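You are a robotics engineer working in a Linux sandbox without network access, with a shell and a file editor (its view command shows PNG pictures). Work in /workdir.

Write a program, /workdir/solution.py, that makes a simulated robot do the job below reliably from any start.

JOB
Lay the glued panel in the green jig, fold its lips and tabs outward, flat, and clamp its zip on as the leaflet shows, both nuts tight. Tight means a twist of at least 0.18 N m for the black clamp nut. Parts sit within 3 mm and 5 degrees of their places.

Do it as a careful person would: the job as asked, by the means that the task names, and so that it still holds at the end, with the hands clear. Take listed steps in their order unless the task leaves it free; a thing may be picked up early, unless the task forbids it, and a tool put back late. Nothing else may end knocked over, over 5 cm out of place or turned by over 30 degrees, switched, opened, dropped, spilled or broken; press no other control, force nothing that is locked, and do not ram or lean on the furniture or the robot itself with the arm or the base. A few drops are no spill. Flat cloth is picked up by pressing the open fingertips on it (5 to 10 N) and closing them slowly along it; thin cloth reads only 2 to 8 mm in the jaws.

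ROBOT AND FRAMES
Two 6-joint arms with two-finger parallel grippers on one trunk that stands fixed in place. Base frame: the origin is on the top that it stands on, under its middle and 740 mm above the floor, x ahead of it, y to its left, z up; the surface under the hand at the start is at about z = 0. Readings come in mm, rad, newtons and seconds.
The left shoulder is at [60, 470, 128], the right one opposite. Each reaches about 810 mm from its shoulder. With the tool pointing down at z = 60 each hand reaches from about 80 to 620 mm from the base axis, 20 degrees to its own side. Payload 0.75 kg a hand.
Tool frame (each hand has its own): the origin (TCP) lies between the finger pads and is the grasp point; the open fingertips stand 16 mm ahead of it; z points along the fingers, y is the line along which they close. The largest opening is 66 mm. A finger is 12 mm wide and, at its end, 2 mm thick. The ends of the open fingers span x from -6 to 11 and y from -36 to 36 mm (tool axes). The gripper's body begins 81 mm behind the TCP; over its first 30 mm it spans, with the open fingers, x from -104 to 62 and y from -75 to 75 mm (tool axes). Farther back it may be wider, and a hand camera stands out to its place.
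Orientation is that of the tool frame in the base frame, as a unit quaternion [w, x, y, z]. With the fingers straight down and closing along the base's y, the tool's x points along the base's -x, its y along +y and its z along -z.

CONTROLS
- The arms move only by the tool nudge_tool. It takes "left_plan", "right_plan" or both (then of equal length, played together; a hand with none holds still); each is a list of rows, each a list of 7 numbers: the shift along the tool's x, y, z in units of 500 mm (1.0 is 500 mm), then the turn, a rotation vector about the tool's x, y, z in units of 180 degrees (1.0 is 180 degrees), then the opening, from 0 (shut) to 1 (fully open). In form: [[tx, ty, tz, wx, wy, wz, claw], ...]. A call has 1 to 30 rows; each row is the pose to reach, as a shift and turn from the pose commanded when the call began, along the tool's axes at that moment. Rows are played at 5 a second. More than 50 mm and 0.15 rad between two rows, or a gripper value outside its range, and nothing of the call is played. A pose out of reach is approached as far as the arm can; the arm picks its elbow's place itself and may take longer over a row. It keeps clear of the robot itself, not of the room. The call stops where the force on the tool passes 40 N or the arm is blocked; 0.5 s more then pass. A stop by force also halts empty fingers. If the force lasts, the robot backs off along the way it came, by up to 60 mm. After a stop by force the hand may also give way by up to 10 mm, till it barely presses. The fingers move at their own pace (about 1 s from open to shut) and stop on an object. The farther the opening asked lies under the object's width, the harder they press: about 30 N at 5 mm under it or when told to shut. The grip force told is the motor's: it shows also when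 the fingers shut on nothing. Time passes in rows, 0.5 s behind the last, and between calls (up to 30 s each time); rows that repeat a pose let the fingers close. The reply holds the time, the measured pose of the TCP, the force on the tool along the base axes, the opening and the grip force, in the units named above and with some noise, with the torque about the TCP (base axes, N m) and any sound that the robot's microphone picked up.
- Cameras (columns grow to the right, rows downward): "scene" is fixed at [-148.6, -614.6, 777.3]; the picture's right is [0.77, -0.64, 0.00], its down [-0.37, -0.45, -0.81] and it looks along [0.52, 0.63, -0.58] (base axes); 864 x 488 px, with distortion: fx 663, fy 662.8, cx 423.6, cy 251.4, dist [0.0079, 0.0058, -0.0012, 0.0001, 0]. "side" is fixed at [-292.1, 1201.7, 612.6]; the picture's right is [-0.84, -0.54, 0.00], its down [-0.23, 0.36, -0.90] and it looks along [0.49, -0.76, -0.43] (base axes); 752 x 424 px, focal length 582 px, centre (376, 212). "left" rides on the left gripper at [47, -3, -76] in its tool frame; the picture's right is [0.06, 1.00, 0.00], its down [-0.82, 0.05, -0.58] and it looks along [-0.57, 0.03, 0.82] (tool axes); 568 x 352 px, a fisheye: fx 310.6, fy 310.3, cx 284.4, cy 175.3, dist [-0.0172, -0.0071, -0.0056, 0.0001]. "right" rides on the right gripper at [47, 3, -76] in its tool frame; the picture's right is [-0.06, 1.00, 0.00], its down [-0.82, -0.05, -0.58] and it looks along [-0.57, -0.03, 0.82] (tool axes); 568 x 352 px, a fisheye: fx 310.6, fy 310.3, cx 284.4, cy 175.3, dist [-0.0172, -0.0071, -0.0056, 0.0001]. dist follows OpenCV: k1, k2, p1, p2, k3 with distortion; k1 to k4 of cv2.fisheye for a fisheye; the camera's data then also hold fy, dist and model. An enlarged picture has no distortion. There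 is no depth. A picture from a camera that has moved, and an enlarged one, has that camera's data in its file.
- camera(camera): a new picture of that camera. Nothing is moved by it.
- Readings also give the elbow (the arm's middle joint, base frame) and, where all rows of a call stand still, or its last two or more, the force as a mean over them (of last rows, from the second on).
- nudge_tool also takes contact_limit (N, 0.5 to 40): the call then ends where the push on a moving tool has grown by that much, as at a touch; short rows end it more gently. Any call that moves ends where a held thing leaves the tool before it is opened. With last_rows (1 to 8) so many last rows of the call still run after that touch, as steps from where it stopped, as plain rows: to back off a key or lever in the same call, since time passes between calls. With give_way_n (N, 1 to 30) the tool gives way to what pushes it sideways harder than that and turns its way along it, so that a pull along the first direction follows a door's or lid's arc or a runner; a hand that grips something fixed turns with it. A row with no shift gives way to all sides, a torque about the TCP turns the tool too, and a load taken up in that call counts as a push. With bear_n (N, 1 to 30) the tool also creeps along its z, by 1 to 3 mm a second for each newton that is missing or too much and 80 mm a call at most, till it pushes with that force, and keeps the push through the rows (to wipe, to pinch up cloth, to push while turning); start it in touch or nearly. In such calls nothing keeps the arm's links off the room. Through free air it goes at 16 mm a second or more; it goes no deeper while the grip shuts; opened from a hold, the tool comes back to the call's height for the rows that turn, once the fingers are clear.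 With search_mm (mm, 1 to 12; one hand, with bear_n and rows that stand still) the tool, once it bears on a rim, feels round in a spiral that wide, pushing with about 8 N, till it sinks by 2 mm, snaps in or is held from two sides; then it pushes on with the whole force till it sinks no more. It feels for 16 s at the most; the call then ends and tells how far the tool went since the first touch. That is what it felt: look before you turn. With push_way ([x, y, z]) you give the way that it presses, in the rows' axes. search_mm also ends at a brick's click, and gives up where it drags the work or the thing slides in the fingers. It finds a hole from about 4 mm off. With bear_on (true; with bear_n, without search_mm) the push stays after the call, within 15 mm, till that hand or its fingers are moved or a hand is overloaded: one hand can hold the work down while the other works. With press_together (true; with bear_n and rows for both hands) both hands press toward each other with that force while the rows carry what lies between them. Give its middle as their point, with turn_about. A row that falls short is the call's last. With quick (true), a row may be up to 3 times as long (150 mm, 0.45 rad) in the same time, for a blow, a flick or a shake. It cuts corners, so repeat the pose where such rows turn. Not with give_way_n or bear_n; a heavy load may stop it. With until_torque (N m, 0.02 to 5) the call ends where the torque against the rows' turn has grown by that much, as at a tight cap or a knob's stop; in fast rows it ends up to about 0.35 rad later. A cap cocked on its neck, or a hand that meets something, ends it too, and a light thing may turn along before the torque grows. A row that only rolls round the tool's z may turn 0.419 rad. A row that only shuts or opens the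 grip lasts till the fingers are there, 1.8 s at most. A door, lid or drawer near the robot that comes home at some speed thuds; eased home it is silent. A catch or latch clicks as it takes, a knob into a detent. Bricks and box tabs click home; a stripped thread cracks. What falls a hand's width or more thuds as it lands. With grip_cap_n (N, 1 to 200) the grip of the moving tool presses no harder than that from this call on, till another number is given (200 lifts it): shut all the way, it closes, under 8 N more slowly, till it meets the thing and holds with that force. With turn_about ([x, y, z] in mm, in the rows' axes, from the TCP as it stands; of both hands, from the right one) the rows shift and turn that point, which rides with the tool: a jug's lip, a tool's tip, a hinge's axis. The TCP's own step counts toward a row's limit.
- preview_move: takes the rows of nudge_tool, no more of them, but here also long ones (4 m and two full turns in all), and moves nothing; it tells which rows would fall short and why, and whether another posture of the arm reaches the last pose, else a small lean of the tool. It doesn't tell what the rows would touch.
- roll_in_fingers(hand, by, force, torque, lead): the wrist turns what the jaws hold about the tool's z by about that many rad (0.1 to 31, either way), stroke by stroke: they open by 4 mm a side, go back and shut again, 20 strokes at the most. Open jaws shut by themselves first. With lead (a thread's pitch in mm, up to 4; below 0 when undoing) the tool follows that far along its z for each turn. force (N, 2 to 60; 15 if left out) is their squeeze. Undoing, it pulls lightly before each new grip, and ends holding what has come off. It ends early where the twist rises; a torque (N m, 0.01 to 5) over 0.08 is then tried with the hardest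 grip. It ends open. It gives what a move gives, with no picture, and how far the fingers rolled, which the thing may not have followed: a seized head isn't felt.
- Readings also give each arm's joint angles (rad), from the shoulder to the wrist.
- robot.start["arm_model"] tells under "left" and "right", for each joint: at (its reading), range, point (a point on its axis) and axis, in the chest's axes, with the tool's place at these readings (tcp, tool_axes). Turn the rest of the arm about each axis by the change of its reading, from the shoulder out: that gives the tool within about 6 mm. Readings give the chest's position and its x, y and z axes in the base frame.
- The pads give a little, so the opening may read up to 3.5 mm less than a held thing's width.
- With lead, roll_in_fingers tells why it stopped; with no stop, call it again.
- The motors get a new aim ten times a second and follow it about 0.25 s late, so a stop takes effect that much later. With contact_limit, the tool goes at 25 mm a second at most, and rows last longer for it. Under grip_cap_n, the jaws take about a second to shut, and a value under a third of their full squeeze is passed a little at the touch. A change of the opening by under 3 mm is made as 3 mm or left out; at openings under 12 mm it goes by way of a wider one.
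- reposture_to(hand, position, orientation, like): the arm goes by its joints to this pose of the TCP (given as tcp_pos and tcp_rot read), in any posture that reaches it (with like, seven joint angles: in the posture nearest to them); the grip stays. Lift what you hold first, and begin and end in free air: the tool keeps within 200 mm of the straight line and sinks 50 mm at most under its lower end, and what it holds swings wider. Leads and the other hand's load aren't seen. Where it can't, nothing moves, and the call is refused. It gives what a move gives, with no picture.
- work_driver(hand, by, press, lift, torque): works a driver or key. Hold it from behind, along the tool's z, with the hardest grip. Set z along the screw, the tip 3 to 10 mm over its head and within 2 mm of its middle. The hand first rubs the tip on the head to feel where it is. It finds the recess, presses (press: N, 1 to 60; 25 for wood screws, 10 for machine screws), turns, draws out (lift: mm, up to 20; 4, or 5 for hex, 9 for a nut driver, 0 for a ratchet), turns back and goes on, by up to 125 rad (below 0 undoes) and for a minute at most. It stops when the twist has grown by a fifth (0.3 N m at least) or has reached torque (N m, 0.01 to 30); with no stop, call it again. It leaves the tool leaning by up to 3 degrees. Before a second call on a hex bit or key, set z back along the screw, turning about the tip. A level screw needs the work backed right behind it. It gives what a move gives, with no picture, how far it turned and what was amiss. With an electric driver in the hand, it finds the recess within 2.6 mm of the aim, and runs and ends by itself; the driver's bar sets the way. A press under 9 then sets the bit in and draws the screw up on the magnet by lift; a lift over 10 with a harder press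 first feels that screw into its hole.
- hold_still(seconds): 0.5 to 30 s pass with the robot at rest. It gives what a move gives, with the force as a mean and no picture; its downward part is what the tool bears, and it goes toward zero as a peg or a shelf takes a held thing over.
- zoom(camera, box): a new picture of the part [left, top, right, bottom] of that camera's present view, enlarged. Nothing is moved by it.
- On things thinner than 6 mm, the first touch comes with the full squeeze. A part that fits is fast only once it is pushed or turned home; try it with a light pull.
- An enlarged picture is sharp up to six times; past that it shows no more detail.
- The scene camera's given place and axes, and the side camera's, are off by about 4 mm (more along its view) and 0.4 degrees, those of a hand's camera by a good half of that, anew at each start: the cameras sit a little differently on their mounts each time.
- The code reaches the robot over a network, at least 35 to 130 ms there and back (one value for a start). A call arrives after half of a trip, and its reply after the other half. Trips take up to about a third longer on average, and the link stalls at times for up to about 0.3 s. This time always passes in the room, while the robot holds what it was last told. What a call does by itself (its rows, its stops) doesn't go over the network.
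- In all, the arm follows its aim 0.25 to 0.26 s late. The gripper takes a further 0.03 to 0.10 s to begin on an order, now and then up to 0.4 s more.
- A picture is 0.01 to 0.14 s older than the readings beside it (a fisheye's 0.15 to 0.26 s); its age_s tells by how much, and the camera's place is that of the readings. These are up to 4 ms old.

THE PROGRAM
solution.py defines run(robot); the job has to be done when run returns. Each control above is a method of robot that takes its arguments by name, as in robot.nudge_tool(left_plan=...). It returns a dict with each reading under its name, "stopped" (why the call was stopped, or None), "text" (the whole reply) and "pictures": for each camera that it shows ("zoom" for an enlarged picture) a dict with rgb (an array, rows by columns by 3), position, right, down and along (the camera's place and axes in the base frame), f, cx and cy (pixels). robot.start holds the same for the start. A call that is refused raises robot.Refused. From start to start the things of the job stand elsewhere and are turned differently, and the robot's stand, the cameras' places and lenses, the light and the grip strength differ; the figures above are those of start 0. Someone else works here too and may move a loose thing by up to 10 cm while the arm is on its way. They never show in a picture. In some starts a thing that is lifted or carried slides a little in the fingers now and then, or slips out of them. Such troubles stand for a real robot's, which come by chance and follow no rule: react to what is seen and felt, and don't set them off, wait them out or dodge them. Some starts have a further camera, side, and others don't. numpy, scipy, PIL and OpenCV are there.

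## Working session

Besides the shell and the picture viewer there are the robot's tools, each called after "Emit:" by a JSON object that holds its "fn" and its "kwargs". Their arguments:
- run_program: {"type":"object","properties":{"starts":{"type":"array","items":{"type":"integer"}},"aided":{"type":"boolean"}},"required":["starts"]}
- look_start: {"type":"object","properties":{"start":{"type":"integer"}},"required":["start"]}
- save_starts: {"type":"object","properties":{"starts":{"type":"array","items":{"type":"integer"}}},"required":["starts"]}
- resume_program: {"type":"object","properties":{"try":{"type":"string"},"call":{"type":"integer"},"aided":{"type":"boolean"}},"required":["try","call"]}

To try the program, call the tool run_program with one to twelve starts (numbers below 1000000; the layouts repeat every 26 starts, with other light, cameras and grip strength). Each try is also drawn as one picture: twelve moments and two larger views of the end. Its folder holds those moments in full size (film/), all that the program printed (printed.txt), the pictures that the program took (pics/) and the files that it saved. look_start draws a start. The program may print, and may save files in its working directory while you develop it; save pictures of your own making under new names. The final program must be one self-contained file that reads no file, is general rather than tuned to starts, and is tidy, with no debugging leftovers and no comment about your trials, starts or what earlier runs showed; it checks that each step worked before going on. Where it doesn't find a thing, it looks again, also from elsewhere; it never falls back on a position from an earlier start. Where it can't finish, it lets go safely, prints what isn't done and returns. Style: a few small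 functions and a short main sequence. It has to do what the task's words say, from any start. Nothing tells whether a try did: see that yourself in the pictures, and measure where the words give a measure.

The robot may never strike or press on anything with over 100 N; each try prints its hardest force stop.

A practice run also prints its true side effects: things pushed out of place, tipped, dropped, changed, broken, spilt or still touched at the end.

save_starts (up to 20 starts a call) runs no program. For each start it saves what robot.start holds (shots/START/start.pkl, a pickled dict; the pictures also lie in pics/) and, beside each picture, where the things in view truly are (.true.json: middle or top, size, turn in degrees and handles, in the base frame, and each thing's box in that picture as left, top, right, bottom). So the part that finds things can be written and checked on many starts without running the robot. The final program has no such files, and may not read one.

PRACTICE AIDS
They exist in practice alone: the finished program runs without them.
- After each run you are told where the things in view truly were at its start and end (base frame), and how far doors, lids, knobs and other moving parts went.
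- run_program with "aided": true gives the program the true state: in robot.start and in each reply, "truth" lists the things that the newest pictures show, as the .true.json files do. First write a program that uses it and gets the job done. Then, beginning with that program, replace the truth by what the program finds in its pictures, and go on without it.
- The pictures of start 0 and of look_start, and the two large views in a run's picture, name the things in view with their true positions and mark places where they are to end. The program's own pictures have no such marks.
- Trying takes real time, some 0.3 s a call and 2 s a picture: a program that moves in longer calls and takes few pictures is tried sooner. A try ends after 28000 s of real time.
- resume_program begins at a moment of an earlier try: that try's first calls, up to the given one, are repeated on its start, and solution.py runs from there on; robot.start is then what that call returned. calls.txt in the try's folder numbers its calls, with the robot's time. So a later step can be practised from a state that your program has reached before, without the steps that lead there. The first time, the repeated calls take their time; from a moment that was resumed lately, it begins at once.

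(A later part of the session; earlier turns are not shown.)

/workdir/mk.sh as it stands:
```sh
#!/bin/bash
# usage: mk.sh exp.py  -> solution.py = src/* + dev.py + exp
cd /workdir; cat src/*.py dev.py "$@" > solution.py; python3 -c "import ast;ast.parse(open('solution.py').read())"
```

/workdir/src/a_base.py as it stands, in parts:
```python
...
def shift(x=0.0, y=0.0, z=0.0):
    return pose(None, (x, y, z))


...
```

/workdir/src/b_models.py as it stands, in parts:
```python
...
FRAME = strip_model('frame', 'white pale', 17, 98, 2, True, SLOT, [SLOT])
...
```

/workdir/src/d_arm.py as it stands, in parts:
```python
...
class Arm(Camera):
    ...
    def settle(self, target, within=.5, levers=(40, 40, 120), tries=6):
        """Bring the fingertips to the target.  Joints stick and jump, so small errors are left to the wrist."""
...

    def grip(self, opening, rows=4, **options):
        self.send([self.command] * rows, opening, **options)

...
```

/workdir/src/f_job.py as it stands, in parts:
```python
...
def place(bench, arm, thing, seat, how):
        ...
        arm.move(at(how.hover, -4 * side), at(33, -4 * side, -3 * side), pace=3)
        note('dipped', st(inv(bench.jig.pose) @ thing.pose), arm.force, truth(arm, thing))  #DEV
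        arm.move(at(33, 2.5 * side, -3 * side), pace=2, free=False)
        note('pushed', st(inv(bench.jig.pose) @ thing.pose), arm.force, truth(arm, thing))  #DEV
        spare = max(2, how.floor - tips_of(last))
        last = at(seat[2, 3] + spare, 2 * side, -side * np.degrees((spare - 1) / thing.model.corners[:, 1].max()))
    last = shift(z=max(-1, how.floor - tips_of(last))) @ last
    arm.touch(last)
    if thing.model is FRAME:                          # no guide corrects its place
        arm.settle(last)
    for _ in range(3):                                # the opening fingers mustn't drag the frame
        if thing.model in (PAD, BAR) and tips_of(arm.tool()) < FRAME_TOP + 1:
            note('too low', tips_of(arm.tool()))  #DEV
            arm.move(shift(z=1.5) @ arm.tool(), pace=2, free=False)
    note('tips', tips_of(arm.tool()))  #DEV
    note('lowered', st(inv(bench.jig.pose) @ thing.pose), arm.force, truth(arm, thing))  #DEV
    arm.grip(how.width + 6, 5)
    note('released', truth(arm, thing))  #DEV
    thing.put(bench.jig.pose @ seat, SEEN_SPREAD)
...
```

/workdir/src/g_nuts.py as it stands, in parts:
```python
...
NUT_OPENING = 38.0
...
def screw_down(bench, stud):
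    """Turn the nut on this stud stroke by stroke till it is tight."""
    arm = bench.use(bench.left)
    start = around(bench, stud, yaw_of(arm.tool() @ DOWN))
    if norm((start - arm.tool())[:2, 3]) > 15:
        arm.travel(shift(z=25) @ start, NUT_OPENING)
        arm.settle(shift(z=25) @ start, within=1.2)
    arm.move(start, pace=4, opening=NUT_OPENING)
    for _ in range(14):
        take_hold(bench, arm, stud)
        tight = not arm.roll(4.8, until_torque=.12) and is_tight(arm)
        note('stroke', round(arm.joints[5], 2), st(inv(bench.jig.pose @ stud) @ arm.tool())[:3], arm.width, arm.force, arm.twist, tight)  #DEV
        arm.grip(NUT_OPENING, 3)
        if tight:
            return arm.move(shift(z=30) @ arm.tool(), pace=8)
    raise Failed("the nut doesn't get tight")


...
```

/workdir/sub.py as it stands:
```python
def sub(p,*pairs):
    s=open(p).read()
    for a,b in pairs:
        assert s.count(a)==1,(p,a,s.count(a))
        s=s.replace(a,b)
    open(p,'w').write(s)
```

```bash
cd /workdir; python3 - <<'E'
from sub import sub
sub('src/f_job.py',
("""    if thing.model is FRAME:                          # no guide corrects its place
        arm.settle(last)
""","""    if thing.model is FRAME:                          # no guide corrects its place; seen end on, it seems a little near
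        arm.settle(last @ shift(.6))
"""))
sub('src/d_arm.py',
("""    def grip(self, opening, rows=4, **options):
""","""    def free_wrist(self, opening):
        \"\"\"Let go of what has stopped a roll; the wrist then shows where its command lies.\"\"\"
        self.grip(opening, 3)
        self.command = np.r_[self.command[:5], self.joints[5] + self.bias[5]]

    def grip(self, opening, rows=4, **options):
"""))
sub('src/g_nuts.py',
("""        arm.grip(NUT_OPENING, 3)
        if tight:""","""        arm.free_wrist(NUT_OPENING)
        if tight:"""))
E
python3 jb.py 072_start163 296 345 | cut -c1-150
```

```text
296 8 dq [ 0.01 -0.04 -0.04  0.05 -0.02 -0.01] cmd-q [ 0.21 -0.61 -0.2  -0.39  0.16  0.28] 25.7 [458.7, 368.7, 17.1]
297 8 dq [ 0.12 -2.11 -1.4   0.02  3.33  0.02] cmd-q [ 0.1  -0.55 -0.04 -0.32 -0.01  0.24] 25.7 [459.4, 367.7, 38.5]
298 16 dq [ 24.37 -13.56   9.69  -0.37   4.05  76.46] cmd-q [-0.07  0.06 -0.67 -0.04  0.28 -0.27] 25.4 [338.4, 249.2, 85.3]
300 6 dq [-0.07  2.04  0.06 -0.1  -1.9  -0.55] cmd-q [ 0.02 -0.65  0.03  0.06  0.17 -0.05] 25.4 [342.4, 246.8, 72.3]
301 4 dq [-0.22 -0.45  0.46  0.15 -0.26  0.1 ] cmd-q [ 0.15 -0.45 -0.19  0.05  0.41 -0.09] 25.2 [341.8, 248.5, 73.0]
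302 4 dq [ 0.01  0.   -0.02  0.07  0.1  -0.01] cmd-q [ 0.14 -0.35 -0.25  0.09  0.55 -0.1 ] 25.2 [341.5, 248.4, 73.1]
303 4 dq [ 0.05 -0.02  0.01  0.15  0.67  0.04] cmd-q [ 0.09 -0.33 -0.29 -0.01  0.03 -0.15] 25.2 [339.1, 249.3, 73.2]
304 4 dq [-0.01  0.02 -0.09 -0.18 -0.35  0.12] cmd-q [ 0.16 -0.38 -0.18  0.07  0.22 -0.14] 25.2 [340.9, 248.7, 73.5]
305 4 dq [ 0.14 -0.04 -0.01 -0.03  0.14 -0.25] cmd-q [ 0.01 -0.32 -0.26  0.15  0.15  0.07] 25.2 [340.1, 248.3, 73.8]
306 4 dq [ 0.02 -0.    0.09 -0.09 -0.28  0.63] cmd-q [ 0.13 -0.35 -0.27  0.03  0.34 -0.22] 25.2 [340.5, 248.1, 73.4]
308 2 dq [ 0.    0.36  0.25  0.13 -0.77 -0.02] cmd-q [-0.05  0.47  0.31  0.17  0.08 -0.42] 25.2 [340.9, 247.2, 70.0]
309 2 dq [-0.13  0.01  0.19  0.01 -0.31 -0.09] cmd-q [ 0.02  0.72  0.52  0.2  -0.33 -0.46] 25.2 [341.3, 247.9, 69.0]
310 4 dq [-0.08  0.4   0.74  0.13 -1.1  -0.61] cmd-q [0.05 0.59 0.18 0.16 0.05 0.02] 25.2 [340.4, 248.7, 63.1]
311 2 dq [-0.06  0.17  0.07 -0.   -0.28 -0.03] cmd-q [ 0.07  0.65  0.43  0.14 -0.27  0.34] 25.2 [341.0, 248.7, 61.7]
312 2 dq [-0.04 -0.05  0.1   0.07 -0.14  0.19] cmd-q [ 0.24  0.83  0.49  0.19 -0.44  0.1 ] 25.2 [341.0, 248.8, 61.6]
313 3 dq [ 0.15 -0.01  0.01 -0.3  -0.04  0.24] cmd-q [ 0.17  0.95  0.63  0.41 -0.69 -0.36] 25.2 [341.0, 248.7, 61.6]
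314 1 dq [ 0.02 -0.01 -0.01 -0.02  0.01  0.01] cmd-q [ 0.12 -0.35 -0.26  0.08  0.25 -0.13] 25.2 [341.0, 248.6, 61.7]
315 4 dq [ 0.14 -0.   -0.07 -0.19  0.1   0.26] cmd-q [-0.02 -0.34 -0.19  0.27  0.15 -0.39] 38.4 [340.9, 248.3, 62.1]
316 5 dq [-0.   -0.05  0.77  0.19 -0.13  0.03] cmd-q [-0.1  -0.32 -0.11  0.32  0.15 -0.63] 38.4 [337.2, 250.6, 59.0]
317 7 dq [ -0.09   0.    -0.03   0.27   0.12 137.68] cmd-q [-0.04 -0.34 -0.05  0.09 -0.06  0.05] 38.4 [336.8, 250.7, 59.1]
318 4 dq [ 0.04 -0.03 -0.01 -0.22 -0.03  0.3 ] cmd-q [-0.07 -0.31 -0.05  0.32 -0.02 -0.26] 25.0 [337.2, 250.9, 59.3]
319 12 dq [  -0.18    0.03    0.1    -0.05   -0.22 -274.37] cmd-q [ 0.13 -0.35 -0.13  0.3   0.19 -0.85] 25.0 [338.1, 251.7, 58.7]
320 3 dq [-0.   -0.01 -0.02  0.11  0.01 -0.75] cmd-q [ 0.13 -0.34 -0.11  0.19  0.18 -0.1 ] 37.9 [338.0, 251.4, 58.9]
321 13 dq [  0.16  -0.01  -0.09   0.08   0.09 274.74] cmd-q [-0.05 -0.32 -0.04  0.18  0.1   0.62] 37.9 [337.4, 250.4, 59.3]
322 4 dq [-0.01 -0.01  0.09 -0.35 -0.31 -0.03] cmd-q [ 0.03 -0.35 -0.01  0.32  0.23 -0.21] 37.9 [338.5, 250.9, 59.0]
323 4 dq [-0.    0.01 -0.01  0.34  0.46  0.13] cmd-q [ 0.02 -0.37 -0.09  0.05  0.12 -0.29] 37.9 [336.7, 251.1, 59.0]
324 4 dq [ 0.01 -0.01  0.   -0.14 -0.03  0.07] cmd-q [ 0.01 -0.36 -0.09  0.19  0.14 -0.36] 25.2 [337.0, 251.3, 59.1]
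325 12 dq [  -0.05    0.03    0.02   -0.16   -0.13 -274.62] cmd-q [ 0.08 -0.4  -0.1   0.28  0.27 -0.7 ] 25.0 [337.7, 251.6, 58.8]
326 3 dq [-0.01 -0.01 -0.01  0.11  0.11 -0.78] cmd-q [ 0.09 -0.39 -0.09  0.17  0.16  0.08] 37.9 [337.3, 251.6, 58.9]
327 13 dq [  0.14  -0.01  -0.03   0.14   0.02 275.48] cmd-q [-0.07 -0.37 -0.08  0.1   0.15  0.56] 37.9 [336.6, 250.6, 59.1]
328 4 dq [-0.02  0.   -0.02 -0.17  0.    0.9 ] cmd-q [-0.05 -0.37 -0.06  0.26  0.14 -0.34] 25.4 [337.1, 251.0, 59.2]
329 12 dq [  -0.21    0.05    0.07   -0.1    -0.31 -274.75] cmd-q [ 0.18 -0.43 -0.12  0.29  0.45 -0.55] 25.2 [338.5, 251.8, 58.5]
330 3 dq [ 0.01 -0.02  0.01  0.06  0.08 -0.53] cmd-q [ 0.17 -0.41 -0.12  0.23  0.37 -0.02] 38.2 [338.1, 251.8, 58.6]
331 12 dq [  0.2   -0.04  -0.05   0.16   0.31 274.32] cmd-q [-0.04 -0.37 -0.08  0.14  0.06  0.52] 38.2 [336.5, 251.0, 59.1]
332 4 dq [-0.   -0.01 -0.01 -0.17 -0.04  1.  ] cmd-q [-0.04 -0.36 -0.08  0.31  0.1  -0.49] 25.7 [337.0, 251.3, 59.2]
333 12 dq [  -0.14    0.1     0.01   -0.12   -0.29 -274.32] cmd-q [ 0.12 -0.47 -0.07  0.35  0.39 -1.13] 25.2 [338.4, 251.6, 58.5]
334 3 dq [ 0.05 -0.03 -0.01  0.14  0.22 -0.82] cmd-q [ 0.07 -0.44 -0.07  0.21  0.17 -0.31] 38.2 [337.4, 251.5, 58.7]
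335 12 dq [  0.12  -0.06   0.01   0.11  -0.09 273.94] cmd-q [-0.06 -0.38 -0.09  0.17  0.27  0.42] 38.2 [337.0, 250.6, 59.0]
336 4 dq [-0.05  0.01 -0.03  0.03  0.11  0.31] cmd-q [-0.01 -0.38 -0.06  0.14  0.15  0.11] 25.4 [337.0, 250.9, 59.1]
337 12 dq [  -0.15    0.06    0.04   -0.2    -0.27 -274.05] cmd-q [ 0.16 -0.45 -0.09  0.27  0.42 -0.8 ] 25.2 [338.4, 251.6, 58.5]
338 3 dq [ 0.    0.   -0.    0.16  0.14 -0.47] cmd-q [ 0.16 -0.46 -0.09  0.1   0.28 -0.33] 38.2 [337.7, 251.5, 58.5]
339 12 dq [  0.13  -0.01  -0.05   0.06   0.19 273.8 ] cmd-q [ 0.01 -0.44 -0.05  0.12  0.1   0.82] 38.2 [336.9, 251.1, 58.8]
340 4 dq [-0.01 -0.01 -0.02 -0.08 -0.    0.59] cmd-q [ 0.02 -0.43 -0.04  0.2   0.1   0.23] 25.7 [337.1, 251.3, 58.9]
341 12 dq [  -0.08   -0.      0.1    -0.13   -0.24 -273.9 ] cmd-q [ 0.12 -0.44 -0.13  0.25  0.34 -0.83] 25.2 [337.8, 251.7, 58.5]
342 3 dq [-0.    0.   -0.04  0.1   0.16 -0.66] cmd-q [ 0.13 -0.44 -0.09  0.15  0.18 -0.17] 38.2 [337.4, 251.7, 58.6]
343 13 dq [  0.13  -0.02  -0.08   0.13   0.06 274.48] cmd-q [-0.03 -0.42 -0.02  0.09  0.12  0.46] 38.2 [336.9, 250.7, 59.1]
344 4 dq [ 0.03 -0.02  0.   -0.1   0.01  0.84] cmd-q [-0.06 -0.4  -0.02  0.19  0.1  -0.37] 25.9 [336.9, 250.8, 59.2]
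345 12 dq [  -0.14    0.06    0.06   -0.25   -0.3  -274.68] cmd-q [ 0.1  -0.47 -0.07  0.37  0.4  -0.66] 25.2 [338.4, 251.5, 58.5]
```

```bash
cd /workdir; ./mk.sh e3.py
```

```text
(no output)
```

Emit:
{"fn": "run_program", "kwargs": {"starts": [182,183,184,185,186,187,188,189,190,191,192,193], "aided": true}}

```text
start 182: the program ran to its end; ended at 740 s after 403 calls; force stops 0; side effects: none; picture: runs/073_start182/film.png
truly, at the start (base frame, mm): glued purse panel middle [341.0, 488.0, 15.0], turned -89.0 degrees; black zip middle [383.0, -82.0, 17.0], turned -19.0 degrees; white stiffener frame middle [362.0, -144.0, 15.0], turned -19.0 degrees; red press pad middle [438.0, 169.0, 17.0], turned -92.0 degrees; press bar middle [502.0, 168.0, 18.0], turned -92.0 degrees; black clamp nut middle [187.0, 311.0, 8.0], turned 86.0 degrees; black clamp nut middle [575.0, 447.0, 8.0], turned 150.0 degrees; letter r type middle [388.0, -461.0, 20.0], turned 90.0 degrees; letter m type middle [442.0, -483.0, 20.0], turned -90.0 degrees; letter e type middle [388.0, -417.0, 20.0], turned -90.0 degrees; letter t type middle [442.0, -439.0, 20.0], turned -90.0 degrees; type board middle [415.0, -505.0, 5.0], turned -90.0 degrees; leaflet middle [609.0, -505.0, 133.0], turned -90.0 degrees; slotted plate middle [370.0, -315.0, 17.0], turned 0.0 degrees; plate rest middle [370.0, -315.0, 7.0], turned -90.0 degrees; lower window lip middle [365.0, 489.0, 19.0], turned to 68.0 degrees (shut 0.0, open 110.0)
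truly, at the end (base frame, mm): glued purse panel middle [305.0, 164.0, 21.0], turned -90.0 degrees; black zip middle [335.0, 165.0, 25.0], turned -90.0 degrees; white stiffener frame middle [335.0, 164.0, 24.0], turned -90.0 degrees; red press pad middle [335.0, 164.0, 28.0], turned -90.0 degrees; press bar middle [335.0, 164.0, 36.0], turned -90.0 degrees; black clamp nut middle [336.0, 30.0, 47.0], turned -1.0 degrees; black clamp nut middle [336.0, 300.0, 47.0], turned -42.0 degrees; panel rest middle [341.0, 488.0, 7.0], turned -89.0 degrees; letter r type middle [388.0, -461.0, 20.0], turned 90.0 degrees; letter e type middle [388.0, -417.0, 20.0], turned -90.0 degrees; type board middle [415.0, -505.0, 5.0], turned -90.0 degrees; letter m type middle [442.0, -483.0, 20.0], turned -90.0 degrees; letter t type middle [442.0, -439.0, 20.0], turned -90.0 degrees; slotted plate middle [370.0, -315.0, 17.0], turned 0.0 degrees; plate rest middle [370.0, -315.0, 7.0], turned -90.0 degrees; leaflet middle [609.0, -505.0, 133.0], turned -90.0 degrees
truly, parts that move: lower window lip turns from 0 (shut) to 110 (open) degrees: 68 at the start, -0 to 68 on the way, -0 at the end; upper window lip turns from 0 (shut) to 110 (open) degrees: 68 at the start, -0 to 68 on the way, -0 at the end; second end tab turns from 0 (shut) to 110 (open) degrees: 68 at the start, -0 to 68 on the way, -0 at the end; first end tab turns from 0 (shut) to 110 (open) degrees: 68 at the start, -0 to 68 on the way, -0 at the end

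start 183: the program ran to its end; ended at 868 s after 470 calls; force stops 0; side effects: none; picture: runs/073_start183/film.png
truly, at the start (base frame, mm): glued purse panel middle [335.0, 416.0, 15.0], turned -88.0 degrees; black zip middle [317.0, -147.0, 17.0], turned 34.0 degrees; white stiffener frame middle [354.0, -202.0, 15.0], turned 34.0 degrees; red press pad middle [439.0, 149.0, 17.0], turned -91.0 degrees; press bar middle [503.0, 148.0, 18.0], turned -91.0 degrees; black clamp nut middle [133.0, 341.0, 8.0], turned 90.0 degrees; black clamp nut middle [582.0, 373.0, 8.0], turned -56.0 degrees; zip rest middle [335.0, -174.0, 7.0], turned -56.0 degrees; bar rest middle [471.0, 148.0, 7.0], turned -91.0 degrees; lower window lip middle [359.0, 416.0, 19.0], turned to 68.0 degrees (shut 0.0, open 110.0); upper window lip middle [372.0, 417.0, 19.0], turned to 68.0 degrees (shut 0.0, open 110.0); panel rest middle [335.0, 416.0, 7.0], turned -88.0 degrees; leaflet middle [634.0, 115.0, 133.0], turned -90.0 degrees; first end tab middle [363.0, 503.0, 18.0], turned to 68.0 degrees (shut 0.0, open 110.0); slotted plate middle [370.0, -365.0, 17.0], turned 0.0 degrees; plate rest middle [370.0, -365.0, 7.0], turned -90.0 degrees
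truly, at the end (base frame, mm): glued purse panel middle [305.0, 114.0, 21.0], turned -90.0 degrees; black zip middle [335.0, 114.0, 25.0], turned -90.0 degrees; white stiffener frame middle [335.0, 116.0, 24.0], turned 90.0 degrees; red press pad middle [336.0, 114.0, 28.0], turned -90.0 degrees; press bar middle [335.0, 115.0, 36.0], turned -90.0 degrees; black clamp nut middle [336.0, -20.0, 47.0], turned 105.0 degrees; black clamp nut middle [336.0, 250.0, 47.0], turned 136.0 degrees; letter e type middle [388.0, -467.0, 20.0], turned -90.0 degrees; letter r type middle [388.0, -511.0, 20.0], turned 90.0 degrees; panel rest middle [335.0, 416.0, 7.0], turned -88.0 degrees; slotted plate middle [370.0, -365.0, 17.0], turned 0.0 degrees; plate rest middle [370.0, -365.0, 7.0], turned -90.0 degrees; letter t type middle [442.0, -489.0, 20.0], turned -90.0 degrees; letter m type middle [442.0, -533.0, 20.0], turned -90.0 degrees; type board middle [415.0, -555.0, 5.0], turned -90.0 degrees; leaflet middle [609.0, -555.0, 133.0], turned -90.0 degrees
truly, parts that move: lower window lip turns from 0 (shut) to 110 (open) degrees: 68 at the start, -0 to 68 on the way, -0 at the end; upper window lip turns from 0 (shut) to 110 (open) degrees: 68 at the start, -0 to 68 on the way, -0 at the end; first end tab turns from 0 (shut) to 110 (open) degrees: 68 at the start, -0 to 68 on the way, -0 at the end; second end tab turns from 0 (shut) to 110 (open) degrees: 68 at the start, -0 to 68 on the way, -0 at the end

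start 184: the program ran to its end; ended at 764 s after 434 calls; force stops 0; side effects: none; picture: runs/073_start184/film.png
truly, at the start (base frame, mm): glued purse panel middle [298.0, 412.0, 15.0], turned -76.0 degrees; black zip middle [300.0, -128.0, 17.0], turned -7.0 degrees; white stiffener frame middle [292.0, -194.0, 15.0], turned -7.0 degrees; red press pad middle [438.0, 115.0, 17.0], turned -90.0 degrees; press bar middle [502.0, 115.0, 18.0], turned -90.0 degrees; black clamp nut middle [482.0, 475.0, 8.0], turned 19.0 degrees; black clamp nut middle [471.0, 389.0, 8.0], turned 16.0 degrees; letter e type middle [388.0, -467.0, 20.0], turned -90.0 degrees; letter r type middle [388.0, -511.0, 20.0], turned 90.0 degrees; letter t type middle [442.0, -489.0, 20.0], turned -90.0 degrees; letter m type middle [442.0, -533.0, 20.0], turned -90.0 degrees; slotted plate middle [370.0, -365.0, 17.0], turned 0.0 degrees; type board middle [415.0, -555.0, 5.0], turned -90.0 degrees; plate rest middle [370.0, -365.0, 7.0], turned -90.0 degrees; upper window lip middle [334.0, 421.0, 19.0], turned to 68.0 degrees (shut 0.0, open 110.0); lower window lip middle [321.0, 418.0, 19.0], turned to 68.0 degrees (shut 0.0, open 110.0)
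truly, at the end (base frame, mm): glued purse panel middle [304.0, 116.0, 21.0], turned -90.0 degrees; black zip middle [336.0, 114.0, 25.0], turned -90.0 degrees; white stiffener frame middle [335.0, 115.0, 24.0], turned -90.0 degrees; red press pad middle [336.0, 114.0, 28.0], turned -90.0 degrees; press bar middle [336.0, 115.0, 36.0], turned -90.0 degrees; black clamp nut middle [336.0, -20.0, 47.0], turned 14.0 degrees; black clamp nut middle [335.0, 250.0, 47.0], turned 109.0 degrees; panel rest middle [298.0, 412.0, 7.0], turned -76.0 degrees; letter e type middle [388.0, -467.0, 20.0], turned -90.0 degrees; letter r type middle [388.0, -511.0, 20.0], turned 90.0 degrees; slotted plate middle [370.0, -365.0, 17.0], turned 0.0 degrees; letter t type middle [442.0, -489.0, 20.0], turned -90.0 degrees; plate rest middle [370.0, -365.0, 7.0], turned -90.0 degrees; letter m type middle [442.0, -533.0, 20.0], turned -90.0 degrees; type board middle [415.0, -555.0, 5.0], turned -90.0 degrees; leaflet middle [609.0, -555.0, 133.0], turned -90.0 degrees
truly, parts that move: upper window lip turns from 0 (shut) to 110 (open) degrees: 68 at the start, -0 to 68 on the way, -0 at the end; lower window lip turns from 0 (shut) to 110 (open) degrees: 68 at the start, -0 to 68 on the way, -0 at the end; second end tab turns from 0 (shut) to 110 (open) degrees: 68 at the start, -0 to 68 on the way, -0 at the end; first end tab turns from 0 (shut) to 110 (open) degrees: 68 at the start, -0 to 68 on the way, -0 at the end

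start 185: the program ran to its end; ended at 811 s after 456 calls; force stops 0; side effects: none; picture: runs/073_start185/film.png
truly, at the start (base frame, mm): glued purse panel middle [320.0, 402.0, 15.0], turned -91.0 degrees; black zip middle [223.0, -78.0, 17.0], turned -23.0 degrees; white stiffener frame middle [197.0, -139.0, 15.0], turned -23.0 degrees; red press pad middle [428.0, 98.0, 17.0], turned -91.0 degrees; press bar middle [492.0, 97.0, 18.0], turned -91.0 degrees; black clamp nut middle [426.0, 416.0, 8.0], turned 67.0 degrees; black clamp nut middle [444.0, 296.0, 8.0], turned 142.0 degrees; letter e type middle [388.0, -467.0, 20.0], turned -90.0 degrees; letter r type middle [388.0, -511.0, 20.0], turned 90.0 degrees; letter t type middle [442.0, -489.0, 20.0], turned -90.0 degrees; letter m type middle [442.0, -533.0, 20.0], turned -90.0 degrees; slotted plate middle [370.0, -365.0, 17.0], turned 0.0 degrees; type board middle [415.0, -555.0, 5.0], turned -90.0 degrees; plate rest middle [370.0, -365.0, 7.0], turned -90.0 degrees; leaflet middle [609.0, -555.0, 133.0], turned -90.0 degrees; lower window lip middle [344.0, 401.0, 19.0], turned to 68.0 degrees (shut 0.0, open 110.0)
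truly, at the end (base frame, mm): glued purse panel middle [304.0, 115.0, 21.0], turned -90.0 degrees; black zip middle [335.0, 114.0, 25.0], turned -90.0 degrees; white stiffener frame middle [336.0, 116.0, 24.0], turned -90.0 degrees; red press pad middle [335.0, 114.0, 28.0], turned -90.0 degrees; press bar middle [335.0, 115.0, 36.0], turned -90.0 degrees; black clamp nut middle [336.0, 250.0, 47.0], turned -41.0 degrees; black clamp nut middle [335.0, -20.0, 47.0], turned 30.0 degrees; panel rest middle [320.0, 402.0, 7.0], turned -91.0 degrees; letter e type middle [388.0, -467.0, 20.0], turned -90.0 degrees; letter r type middle [388.0, -511.0, 20.0], turned 90.0 degrees; slotted plate middle [370.0, -365.0, 17.0], turned 0.0 degrees; plate rest middle [370.0, -365.0, 7.0], turned -90.0 degrees; letter t type middle [442.0, -489.0, 20.0], turned -90.0 degrees; letter m type middle [442.0, -533.0, 20.0], turned -90.0 degrees; type board middle [415.0, -555.0, 5.0], turned -90.0 degrees; leaflet middle [609.0, -555.0, 133.0], turned -90.0 degrees
truly, parts that move: lower window lip turns from 0 (shut) to 110 (open) degrees: 68 at the start, -0 to 68 on the way, -0 at the end; upper window lip turns from 0 (shut) to 110 (open) degrees: 68 at the start, -0 to 68 on the way, -0 at the end; second end tab turns from 0 (shut) to 110 (open) degrees: 68 at the start, -0 to 68 on the way, -0 at the end; first end tab turns from 0 (shut) to 110 (open) degrees: 68 at the start, -0 to 68 on the way, -0 at the end

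start 186: the program ran to its end; ended at 861 s after 472 calls; force stops 0; side effects: none; picture: runs/073_start186/film.png
truly, at the start (base frame, mm): glued purse panel middle [232.0, 416.0, 15.0], turned -99.0 degrees; black zip middle [355.0, -117.0, 17.0], turned -20.0 degrees; white stiffener frame middle [332.0, -179.0, 15.0], turned -20.0 degrees; red press pad middle [438.0, 115.0, 17.0], turned -90.0 degrees; press bar middle [502.0, 115.0, 18.0], turned -90.0 degrees; black clamp nut middle [439.0, 270.0, 8.0], turned 130.0 degrees; black clamp nut middle [502.0, 338.0, 8.0], turned -74.0 degrees; upper window lip middle [269.0, 410.0, 19.0], turned to 68.0 degrees (shut 0.0, open 110.0); first end tab middle [275.0, 496.0, 18.0], turned to 68.0 degrees (shut 0.0, open 110.0); lower window lip middle [256.0, 412.0, 19.0], turned to 68.0 degrees (shut 0.0, open 110.0); zip rest middle [343.0, -148.0, 7.0], turned -110.0 degrees; panel rest middle [232.0, 416.0, 7.0], turned -99.0 degrees; second end tab middle [250.0, 326.0, 18.0], turned to 68.0 degrees (shut 0.0, open 110.0); bar rest middle [470.0, 115.0, 7.0], turned -90.0 degrees; leaflet middle [641.0, 98.0, 133.0], turned -89.0 degrees; slotted plate middle [370.0, -365.0, 17.0], turned 0.0 degrees
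truly, at the end (base frame, mm): glued purse panel middle [306.0, 114.0, 21.0], turned -90.0 degrees; black zip middle [335.0, 114.0, 25.0], turned -90.0 degrees; white stiffener frame middle [336.0, 115.0, 24.0], turned -90.0 degrees; red press pad middle [336.0, 114.0, 28.0], turned -90.0 degrees; press bar middle [335.0, 114.0, 36.0], turned -90.0 degrees; black clamp nut middle [336.0, -20.0, 47.0], turned 149.0 degrees; black clamp nut middle [335.0, 250.0, 47.0], turned 43.0 degrees; letter e type middle [388.0, -467.0, 20.0], turned -90.0 degrees; letter r type middle [388.0, -511.0, 20.0], turned 90.0 degrees; panel rest middle [232.0, 416.0, 7.0], turned -99.0 degrees; slotted plate middle [370.0, -365.0, 17.0], turned 0.0 degrees; plate rest middle [370.0, -365.0, 7.0], turned -90.0 degrees; letter t type middle [442.0, -489.0, 20.0], turned -90.0 degrees; letter m type middle [442.0, -533.0, 20.0], turned -90.0 degrees; type board middle [415.0, -555.0, 5.0], turned -90.0 degrees; leaflet middle [609.0, -555.0, 133.0], turned -90.0 degrees
truly, parts that move: upper window lip turns from 0 (shut) to 110 (open) degrees: 68 at the start, -0 to 68 on the way, -0 at the end; first end tab turns from 0 (shut) to 110 (open) degrees: 68 at the start, -0 to 68 on the way, -0 at the end; lower window lip turns from 0 (shut) to 110 (open) degrees: 68 at the start, -0 to 68 on the way, -0 at the end; second end tab turns from 0 (shut) to 110 (open) degrees: 68 at the start, -0 to 68 on the way, -0 at the end

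start 187: the program ran to its end; ended at 755 s after 425 calls; force stops 0; side effects: none; picture: runs/073_start187/film.png
truly, at the start (base frame, mm): glued purse panel middle [342.0, 429.0, 15.0], turned -94.0 degrees; black zip middle [313.0, -144.0, 17.0], turned 21.0 degrees; white stiffener frame middle [336.0, -205.0, 15.0], turned 21.0 degrees; red press pad middle [438.0, 115.0, 17.0], turned -90.0 degrees; press bar middle [502.0, 115.0, 18.0], turned -90.0 degrees; black clamp nut middle [460.0, 392.0, 8.0], turned -108.0 degrees; black clamp nut middle [464.0, 472.0, 8.0], turned 59.0 degrees; letter e type middle [388.0, -467.0, 20.0], turned -90.0 degrees; letter r type middle [388.0, -511.0, 20.0], turned 90.0 degrees; letter t type middle [442.0, -489.0, 20.0], turned -90.0 degrees; letter m type middle [442.0, -533.0, 20.0], turned -90.0 degrees; slotted plate middle [370.0, -365.0, 17.0], turned 0.0 degrees; type board middle [415.0, -555.0, 5.0], turned -90.0 degrees; plate rest middle [370.0, -365.0, 7.0], turned -90.0 degrees; leaflet middle [609.0, -555.0, 133.0], turned -90.0 degrees; lower window lip middle [366.0, 428.0, 19.0], turned to 68.0 degrees (shut 0.0, open 110.0)
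truly, at the end (base frame, mm): glued purse panel middle [306.0, 114.0, 21.0], turned -90.0 degrees; black zip middle [336.0, 114.0, 25.0], turned -90.0 degrees; white stiffener frame middle [336.0, 114.0, 24.0], turned 90.0 degrees; red press pad middle [335.0, 114.0, 28.0], turned -90.0 degrees; press bar middle [335.0, 116.0, 36.0], turned -90.0 degrees; black clamp nut middle [336.0, 250.0, 47.0], turned 123.0 degrees; black clamp nut middle [336.0, -20.0, 47.0], turned 126.0 degrees; letter e type middle [388.0, -467.0, 20.0], turned -90.0 degrees; panel rest middle [342.0, 429.0, 7.0], turned -94.0 degrees; letter r type middle [388.0, -511.0, 20.0], turned 90.0 degrees; slotted plate middle [370.0, -365.0, 17.0], turned 0.0 degrees; plate rest middle [370.0, -365.0, 7.0], turned -90.0 degrees; letter t type middle [442.0, -489.0, 20.0], turned -90.0 degrees; letter m type middle [442.0, -533.0, 20.0], turned -90.0 degrees; type board middle [415.0, -555.0, 5.0], turned -90.0 degrees; leaflet middle [609.0, -555.0, 133.0], turned -90.0 degrees
truly, parts that move: lower window lip turns from 0 (shut) to 110 (open) degrees: 68 at the start, -0 to 68 on the way, -0 at the end; upper window lip turns from 0 (shut) to 110 (open) degrees: 68 at the start, -0 to 68 on the way, -0 at the end; second end tab turns from 0 (shut) to 110 (open) degrees: 68 at the start, -0 to 68 on the way, -0 at the end; first end tab turns from 0 (shut) to 110 (open) degrees: 68 at the start, -0 to 68 on the way, -0 at the end

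start 188: the program ran to its end; ended at 780 s after 424 calls; force stops 0; side effects: none; picture: runs/073_start188/film.png
truly, at the start (base frame, mm): glued purse panel middle [275.0, 423.0, 15.0], turned -104.0 degrees; black zip middle [324.0, -134.0, 17.0], turned 25.0 degrees; white stiffener frame middle [352.0, -193.0, 15.0], turned 25.0 degrees; red press pad middle [438.0, 115.0, 17.0], turned -90.0 degrees; press bar middle [502.0, 115.0, 18.0], turned -90.0 degrees; black clamp nut middle [444.0, 322.0, 8.0], turned -79.0 degrees; black clamp nut middle [447.0, 409.0, 8.0], turned 74.0 degrees; upper window lip middle [311.0, 414.0, 19.0], turned to 68.0 degrees (shut 0.0, open 110.0); lower window lip middle [299.0, 417.0, 19.0], turned to 68.0 degrees (shut 0.0, open 110.0); zip rest middle [338.0, -164.0, 7.0], turned -65.0 degrees; panel rest middle [275.0, 423.0, 7.0], turned -104.0 degrees; second end tab middle [285.0, 332.0, 18.0], turned to 68.0 degrees (shut 0.0, open 110.0); bar rest middle [470.0, 115.0, 7.0], turned -90.0 degrees; leaflet middle [638.0, 124.0, 133.0], turned -91.0 degrees; slotted plate middle [370.0, -365.0, 17.0], turned 0.0 degrees; plate rest middle [370.0, -365.0, 7.0], turned -90.0 degrees
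truly, at the end (base frame, mm): glued purse panel middle [305.0, 115.0, 21.0], turned -89.0 degrees; black zip middle [335.0, 115.0, 25.0], turned -90.0 degrees; white stiffener frame middle [334.0, 115.0, 24.0], turned 90.0 degrees; red press pad middle [335.0, 115.0, 28.0], turned -90.0 degrees; press bar middle [336.0, 115.0, 36.0], turned -90.0 degrees; black clamp nut middle [335.0, 250.0, 47.0], turned -147.0 degrees; black clamp nut middle [336.0, -20.0, 47.0], turned -60.0 degrees; letter e type middle [388.0, -467.0, 20.0], turned -90.0 degrees; panel rest middle [275.0, 423.0, 7.0], turned -104.0 degrees; letter r type middle [388.0, -511.0, 20.0], turned 90.0 degrees; slotted plate middle [370.0, -365.0, 17.0], turned 0.0 degrees; plate rest middle [370.0, -365.0, 7.0], turned -90.0 degrees; letter t type middle [442.0, -489.0, 20.0], turned -90.0 degrees; letter m type middle [442.0, -533.0, 20.0], turned -90.0 degrees; type board middle [415.0, -555.0, 5.0], turned -90.0 degrees; leaflet middle [609.0, -555.0, 133.0], turned -90.0 degrees
truly, parts that move: upper window lip turns from 0 (shut) to 110 (open) degrees: 68 at the start, -0 to 68 on the way, -0 at the end; lower window lip turns from 0 (shut) to 110 (open) degrees: 68 at the start, -0 to 68 on the way, -0 at the end; second end tab turns from 0 (shut) to 110 (open) degrees: 68 at the start, -0 to 68 on the way, 0 at the end; first end tab turns from 0 (shut) to 110 (open) degrees: 68 at the start, -0 to 68 on the way, -0 at the end

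start 189: the program ran to its end; ended at 753 s after 417 calls; force stops 0; side effects: none; picture: runs/073_start189/film.png
truly, at the start (base frame, mm): glued purse panel middle [244.0, 433.0, 15.0], turned -91.0 degrees; black zip middle [224.0, -87.0, 17.0], turned -9.0 degrees; white stiffener frame middle [214.0, -152.0, 15.0], turned -9.0 degrees; red press pad middle [438.0, 115.0, 17.0], turned -90.0 degrees; press bar middle [502.0, 115.0, 18.0], turned -90.0 degrees; black clamp nut middle [433.0, 462.0, 8.0], turned 174.0 degrees; black clamp nut middle [416.0, 315.0, 8.0], turned -116.0 degrees; letter e type middle [388.0, -467.0, 20.0], turned -90.0 degrees; letter r type middle [388.0, -511.0, 20.0], turned 90.0 degrees; letter t type middle [442.0, -489.0, 20.0], turned -90.0 degrees; letter m type middle [442.0, -533.0, 20.0], turned -90.0 degrees; slotted plate middle [370.0, -365.0, 17.0], turned 0.0 degrees; type board middle [415.0, -555.0, 5.0], turned -90.0 degrees; plate rest middle [370.0, -365.0, 7.0], turned -90.0 degrees; leaflet middle [609.0, -555.0, 133.0], turned -90.0 degrees; upper window lip middle [281.0, 432.0, 19.0], turned to 68.0 degrees (shut 0.0, open 110.0)
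truly, at the end (base frame, mm): glued purse panel middle [304.0, 114.0, 21.0], turned -90.0 degrees; black zip middle [335.0, 115.0, 25.0], turned -90.0 degrees; white stiffener frame middle [335.0, 116.0, 24.0], turned -90.0 degrees; red press pad middle [335.0, 114.0, 28.0], turned -90.0 degrees; press bar middle [336.0, 114.0, 36.0], turned -90.0 degrees; black clamp nut middle [335.0, 250.0, 47.0], turned 105.0 degrees; black clamp nut middle [336.0, -20.0, 47.0], turned -116.0 degrees; letter e type middle [388.0, -467.0, 20.0], turned -90.0 degrees; panel rest middle [244.0, 433.0, 7.0], turned -91.0 degrees; letter r type middle [388.0, -511.0, 20.0], turned 90.0 degrees; slotted plate middle [370.0, -365.0, 17.0], turned 0.0 degrees; letter t type middle [442.0, -489.0, 20.0], turned -90.0 degrees; plate rest middle [370.0, -365.0, 7.0], turned -90.0 degrees; letter m type middle [442.0, -533.0, 20.0], turned -90.0 degrees; type board middle [415.0, -555.0, 5.0], turned -90.0 degrees; leaflet middle [609.0, -555.0, 133.0], turned -90.0 degrees
truly, parts that move: upper window lip turns from 0 (shut) to 110 (open) degrees: 68 at the start, -0 to 68 on the way, -0 at the end; lower window lip turns from 0 (shut) to 110 (open) degrees: 68 at the start, -0 to 68 on the way, -0 at the end; second end tab turns from 0 (shut) to 110 (open) degrees: 68 at the start, -0 to 68 on the way, -0 at the end; first end tab turns from 0 (shut) to 110 (open) degrees: 68 at the start, -0 to 68 on the way, -0 at the end

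start 190: the program ran to its end; ended at 974 s after 527 calls; force stops 0; side effects: none; picture: runs/073_start190/film.png
truly, at the start (base frame, mm): glued purse panel middle [287.0, 515.0, 15.0], turned -101.0 degrees; black zip middle [397.0, -34.0, 17.0], turned -19.0 degrees; white stiffener frame middle [375.0, -96.0, 15.0], turned -19.0 degrees; red press pad middle [438.0, 215.0, 17.0], turned -90.0 degrees; press bar middle [502.0, 215.0, 18.0], turned -90.0 degrees; black clamp nut middle [479.0, 526.0, 8.0], turned 110.0 degrees; black clamp nut middle [248.0, 236.0, 8.0], turned -157.0 degrees; letter m type middle [442.0, -433.0, 20.0], turned -90.0 degrees; letter r type middle [388.0, -411.0, 20.0], turned 90.0 degrees; type board middle [415.0, -455.0, 5.0], turned -90.0 degrees; letter t type middle [442.0, -389.0, 20.0], turned -90.0 degrees; letter e type middle [388.0, -367.0, 20.0], turned -90.0 degrees; leaflet middle [609.0, -455.0, 133.0], turned -90.0 degrees; slotted plate middle [370.0, -265.0, 17.0], turned 0.0 degrees; plate rest middle [370.0, -265.0, 7.0], turned -90.0 degrees; upper window lip middle [324.0, 508.0, 19.0], turned to 68.0 degrees (shut 0.0, open 110.0)
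truly, at the end (base frame, mm): glued purse panel middle [305.0, 216.0, 21.0], turned -90.0 degrees; black zip middle [335.0, 216.0, 25.0], turned -90.0 degrees; white stiffener frame middle [335.0, 216.0, 24.0], turned -90.0 degrees; red press pad middle [336.0, 214.0, 28.0], turned -90.0 degrees; press bar middle [336.0, 214.0, 36.0], turned -90.0 degrees; black clamp nut middle [335.0, 350.0, 47.0], turned 13.0 degrees; black clamp nut middle [335.0, 80.0, 47.0], turned 36.0 degrees; panel rest middle [287.0, 515.0, 7.0], turned -101.0 degrees; letter r type middle [388.0, -411.0, 20.0], turned 90.0 degrees; letter e type middle [388.0, -367.0, 20.0], turned -90.0 degrees; type board middle [415.0, -455.0, 5.0], turned -90.0 degrees; letter m type middle [442.0, -433.0, 20.0], turned -90.0 degrees; letter t type middle [442.0, -389.0, 20.0], turned -90.0 degrees; slotted plate middle [370.0, -265.0, 17.0], turned 0.0 degrees; plate rest middle [370.0, -265.0, 7.0], turned -90.0 degrees; lower window lip middle [327.0, 216.0, 22.0], turned to -0.0 degrees (shut 0.0, open 110.0)
truly, parts that move: upper window lip turns from 0 (shut) to 110 (open) degrees: 68 at the start, -0 to 68 on the way, -0 at the end; lower window lip turns from 0 (shut) to 110 (open) degrees: 68 at the start, -0 to 68 on the way, -0 at the end; second end tab turns from 0 (shut) to 110 (open) degrees: 68 at the start, -0 to 68 on the way, -0 at the end; first end tab turns from 0 (shut) to 110 (open) degrees: 68 at the start, -0 to 68 on the way, -0 at the end

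start 191: the program ran to its end; ended at 842 s after 490 calls; force stops 0; side effects: none; picture: runs/073_start191/film.png
truly, at the start (base frame, mm): glued purse panel middle [311.0, 412.0, 15.0], turned -90.0 degrees; black zip middle [287.0, -105.0, 17.0], turned -15.0 degrees; white stiffener frame middle [270.0, -169.0, 15.0], turned -15.0 degrees; red press pad middle [430.0, 105.0, 17.0], turned -92.0 degrees; press bar middle [494.0, 103.0, 18.0], turned -92.0 degrees; black clamp nut middle [470.0, 441.0, 8.0], turned -74.0 degrees; black clamp nut middle [102.0, 273.0, 8.0], turned 130.0 degrees; letter e type middle [388.0, -467.0, 20.0], turned -90.0 degrees; letter r type middle [388.0, -511.0, 20.0], turned 90.0 degrees; letter t type middle [442.0, -489.0, 20.0], turned -90.0 degrees; letter m type middle [442.0, -533.0, 20.0], turned -90.0 degrees; slotted plate middle [370.0, -365.0, 17.0], turned 0.0 degrees; type board middle [415.0, -555.0, 5.0], turned -90.0 degrees; plate rest middle [370.0, -365.0, 7.0], turned -90.0 degrees; leaflet middle [609.0, -555.0, 133.0], turned -90.0 degrees; lower window lip middle [335.0, 413.0, 19.0], turned to 68.0 degrees (shut 0.0, open 110.0)
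truly, at the end (base frame, mm): glued purse panel middle [304.0, 114.0, 21.0], turned -90.0 degrees; black zip middle [336.0, 115.0, 25.0], turned -90.0 degrees; white stiffener frame middle [336.0, 114.0, 24.0], turned -90.0 degrees; red press pad middle [335.0, 114.0, 28.0], turned -90.0 degrees; press bar middle [335.0, 115.0, 36.0], turned -90.0 degrees; black clamp nut middle [335.0, -20.0, 47.0], turned -121.0 degrees; black clamp nut middle [335.0, 250.0, 47.0], turned 73.0 degrees; panel rest middle [311.0, 412.0, 7.0], turned -90.0 degrees; letter e type middle [388.0, -467.0, 20.0], turned -90.0 degrees; letter r type middle [388.0, -511.0, 20.0], turned 90.0 degrees; slotted plate middle [370.0, -365.0, 17.0], turned 0.0 degrees; plate rest middle [370.0, -365.0, 7.0], turned -90.0 degrees; letter t type middle [442.0, -489.0, 20.0], turned -90.0 degrees; letter m type middle [442.0, -533.0, 20.0], turned -90.0 degrees; type board middle [415.0, -555.0, 5.0], turned -90.0 degrees; leaflet middle [609.0, -555.0, 133.0], turned -90.0 degrees
truly, parts that move: lower window lip turns from 0 (shut) to 110 (open) degrees: 68 at the start, -0 to 68 on the way, -0 at the end; upper window lip turns from 0 (shut) to 110 (open) degrees: 68 at the start, -0 to 68 on the way, -0 at the end; second end tab turns from 0 (shut) to 110 (open) degrees: 68 at the start, -0 to 68 on the way, -0 at the end; first end tab turns from 0 (shut) to 110 (open) degrees: 68 at the start, -0 to 68 on the way, -0 at the end

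start 192: the program ran to its end; ended at 818 s after 463 calls; force stops 0; side effects: none; picture: runs/073_start192/film.png
truly, at the start (base frame, mm): glued purse panel middle [299.0, 475.0, 15.0], turned -82.0 degrees; black zip middle [196.0, -60.0, 17.0], turned -9.0 degrees; white stiffener frame middle [185.0, -125.0, 15.0], turned -9.0 degrees; red press pad middle [376.0, 145.0, 17.0], turned -90.0 degrees; press bar middle [440.0, 145.0, 18.0], turned -90.0 degrees; black clamp nut middle [177.0, 357.0, 8.0], turned 15.0 degrees; black clamp nut middle [497.0, 444.0, 8.0], turned 108.0 degrees; letter m type middle [392.0, -483.0, 20.0], turned -90.0 degrees; letter t type middle [392.0, -439.0, 20.0], turned -90.0 degrees; letter r type middle [338.0, -461.0, 20.0], turned 90.0 degrees; leaflet middle [559.0, -505.0, 133.0], turned -90.0 degrees; letter e type middle [338.0, -417.0, 20.0], turned -90.0 degrees; type board middle [365.0, -505.0, 5.0], turned -90.0 degrees; slotted plate middle [320.0, -315.0, 17.0], turned 0.0 degrees; plate rest middle [320.0, -315.0, 7.0], turned -90.0 degrees; upper window lip middle [335.0, 481.0, 19.0], turned to 68.0 degrees (shut 0.0, open 110.0)
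truly, at the end (base frame, mm): glued purse panel middle [254.0, 164.0, 21.0], turned -90.0 degrees; black zip middle [286.0, 164.0, 25.0], turned -90.0 degrees; white stiffener frame middle [286.0, 165.0, 24.0], turned -90.0 degrees; red press pad middle [286.0, 164.0, 28.0], turned -90.0 degrees; press bar middle [286.0, 164.0, 36.0], turned -90.0 degrees; black clamp nut middle [285.0, 30.0, 47.0], turned -38.0 degrees; black clamp nut middle [285.0, 300.0, 47.0], turned -84.0 degrees; letter r type middle [338.0, -461.0, 20.0], turned 90.0 degrees; panel rest middle [299.0, 475.0, 7.0], turned -82.0 degrees; letter e type middle [338.0, -417.0, 20.0], turned -90.0 degrees; letter m type middle [392.0, -483.0, 20.0], turned -90.0 degrees; letter t type middle [392.0, -439.0, 20.0], turned -90.0 degrees; type board middle [365.0, -505.0, 5.0], turned -90.0 degrees; slotted plate middle [320.0, -315.0, 17.0], turned 0.0 degrees; plate rest middle [320.0, -315.0, 7.0], turned -90.0 degrees; leaflet middle [559.0, -505.0, 133.0], turned -90.0 degrees
truly, parts that move: upper window lip turns from 0 (shut) to 110 (open) degrees: 68 at the start, -0 to 68 on the way, -0 at the end; lower window lip turns from 0 (shut) to 110 (open) degrees: 68 at the start, -0 to 68 on the way, -0 at the end; second end tab turns from 0 (shut) to 110 (open) degrees: 68 at the start, -0 to 68 on the way, 0 at the end; first end tab turns from 0 (shut) to 110 (open) degrees: 68 at the start, -0 to 68 on the way, -0 at the end

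start 193: the program ran to its end; ended at 739 s after 428 calls; force stops 0; side effects: none; picture: runs/073_start193/film.png
truly, at the start (base frame, mm): glued purse panel middle [269.0, 402.0, 15.0], turned -95.0 degrees; black zip middle [369.0, -97.0, 17.0], turned -1.0 degrees; white stiffener frame middle [367.0, -163.0, 15.0], turned -1.0 degrees; red press pad middle [432.0, 113.0, 17.0], turned -86.0 degrees; press bar middle [495.0, 118.0, 18.0], turned -86.0 degrees; black clamp nut middle [383.0, 353.0, 8.0], turned -92.0 degrees; black clamp nut middle [433.0, 264.0, 8.0], turned -112.0 degrees; zip rest middle [368.0, -130.0, 7.0], turned -91.0 degrees; bar rest middle [463.0, 115.0, 7.0], turned -86.0 degrees; second end tab middle [293.0, 314.0, 18.0], turned to 68.0 degrees (shut 0.0, open 110.0); lower window lip middle [293.0, 400.0, 19.0], turned to 68.0 degrees (shut 0.0, open 110.0); upper window lip middle [306.0, 399.0, 19.0], turned to 68.0 degrees (shut 0.0, open 110.0); panel rest middle [269.0, 402.0, 7.0], turned -95.0 degrees; first end tab middle [306.0, 485.0, 18.0], turned to 68.0 degrees (shut 0.0, open 110.0); leaflet middle [639.0, 154.0, 133.0], turned -89.0 degrees; slotted plate middle [370.0, -365.0, 17.0], turned 0.0 degrees
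truly, at the end (base frame, mm): glued purse panel middle [304.0, 115.0, 21.0], turned -90.0 degrees; black zip middle [335.0, 115.0, 25.0], turned -90.0 degrees; white stiffener frame middle [335.0, 116.0, 24.0], turned 90.0 degrees; red press pad middle [336.0, 114.0, 28.0], turned -90.0 degrees; press bar middle [335.0, 115.0, 36.0], turned -90.0 degrees; black clamp nut middle [335.0, 250.0, 47.0], turned -77.0 degrees; black clamp nut middle [336.0, -20.0, 47.0], turned -128.0 degrees; letter e type middle [388.0, -467.0, 20.0], turned -90.0 degrees; letter r type middle [388.0, -511.0, 20.0], turned 90.0 degrees; panel rest middle [269.0, 402.0, 7.0], turned -95.0 degrees; slotted plate middle [370.0, -365.0, 17.0], turned 0.0 degrees; letter t type middle [442.0, -489.0, 20.0], turned -90.0 degrees; plate rest middle [370.0, -365.0, 7.0], turned -90.0 degrees; letter m type middle [442.0, -533.0, 20.0], turned -90.0 degrees; type board middle [415.0, -555.0, 5.0], turned -90.0 degrees; leaflet middle [609.0, -555.0, 133.0], turned -90.0 degrees
truly, parts that move: second end tab turns from 0 (shut) to 110 (open) degrees: 68 at the start, -0 to 68 on the way, -0 at the end; lower window lip turns from 0 (shut) to 110 (open) degrees: 68 at the start, -0 to 68 on the way, -0 at the end; upper window lip turns from 0 (shut) to 110 (open) degrees: 68 at the start, -0 to 68 on the way, -0 at the end; first end tab turns from 0 (shut) to 110 (open) degrees: 68 at the start, -0 to 68 on the way, -0 at the end
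```

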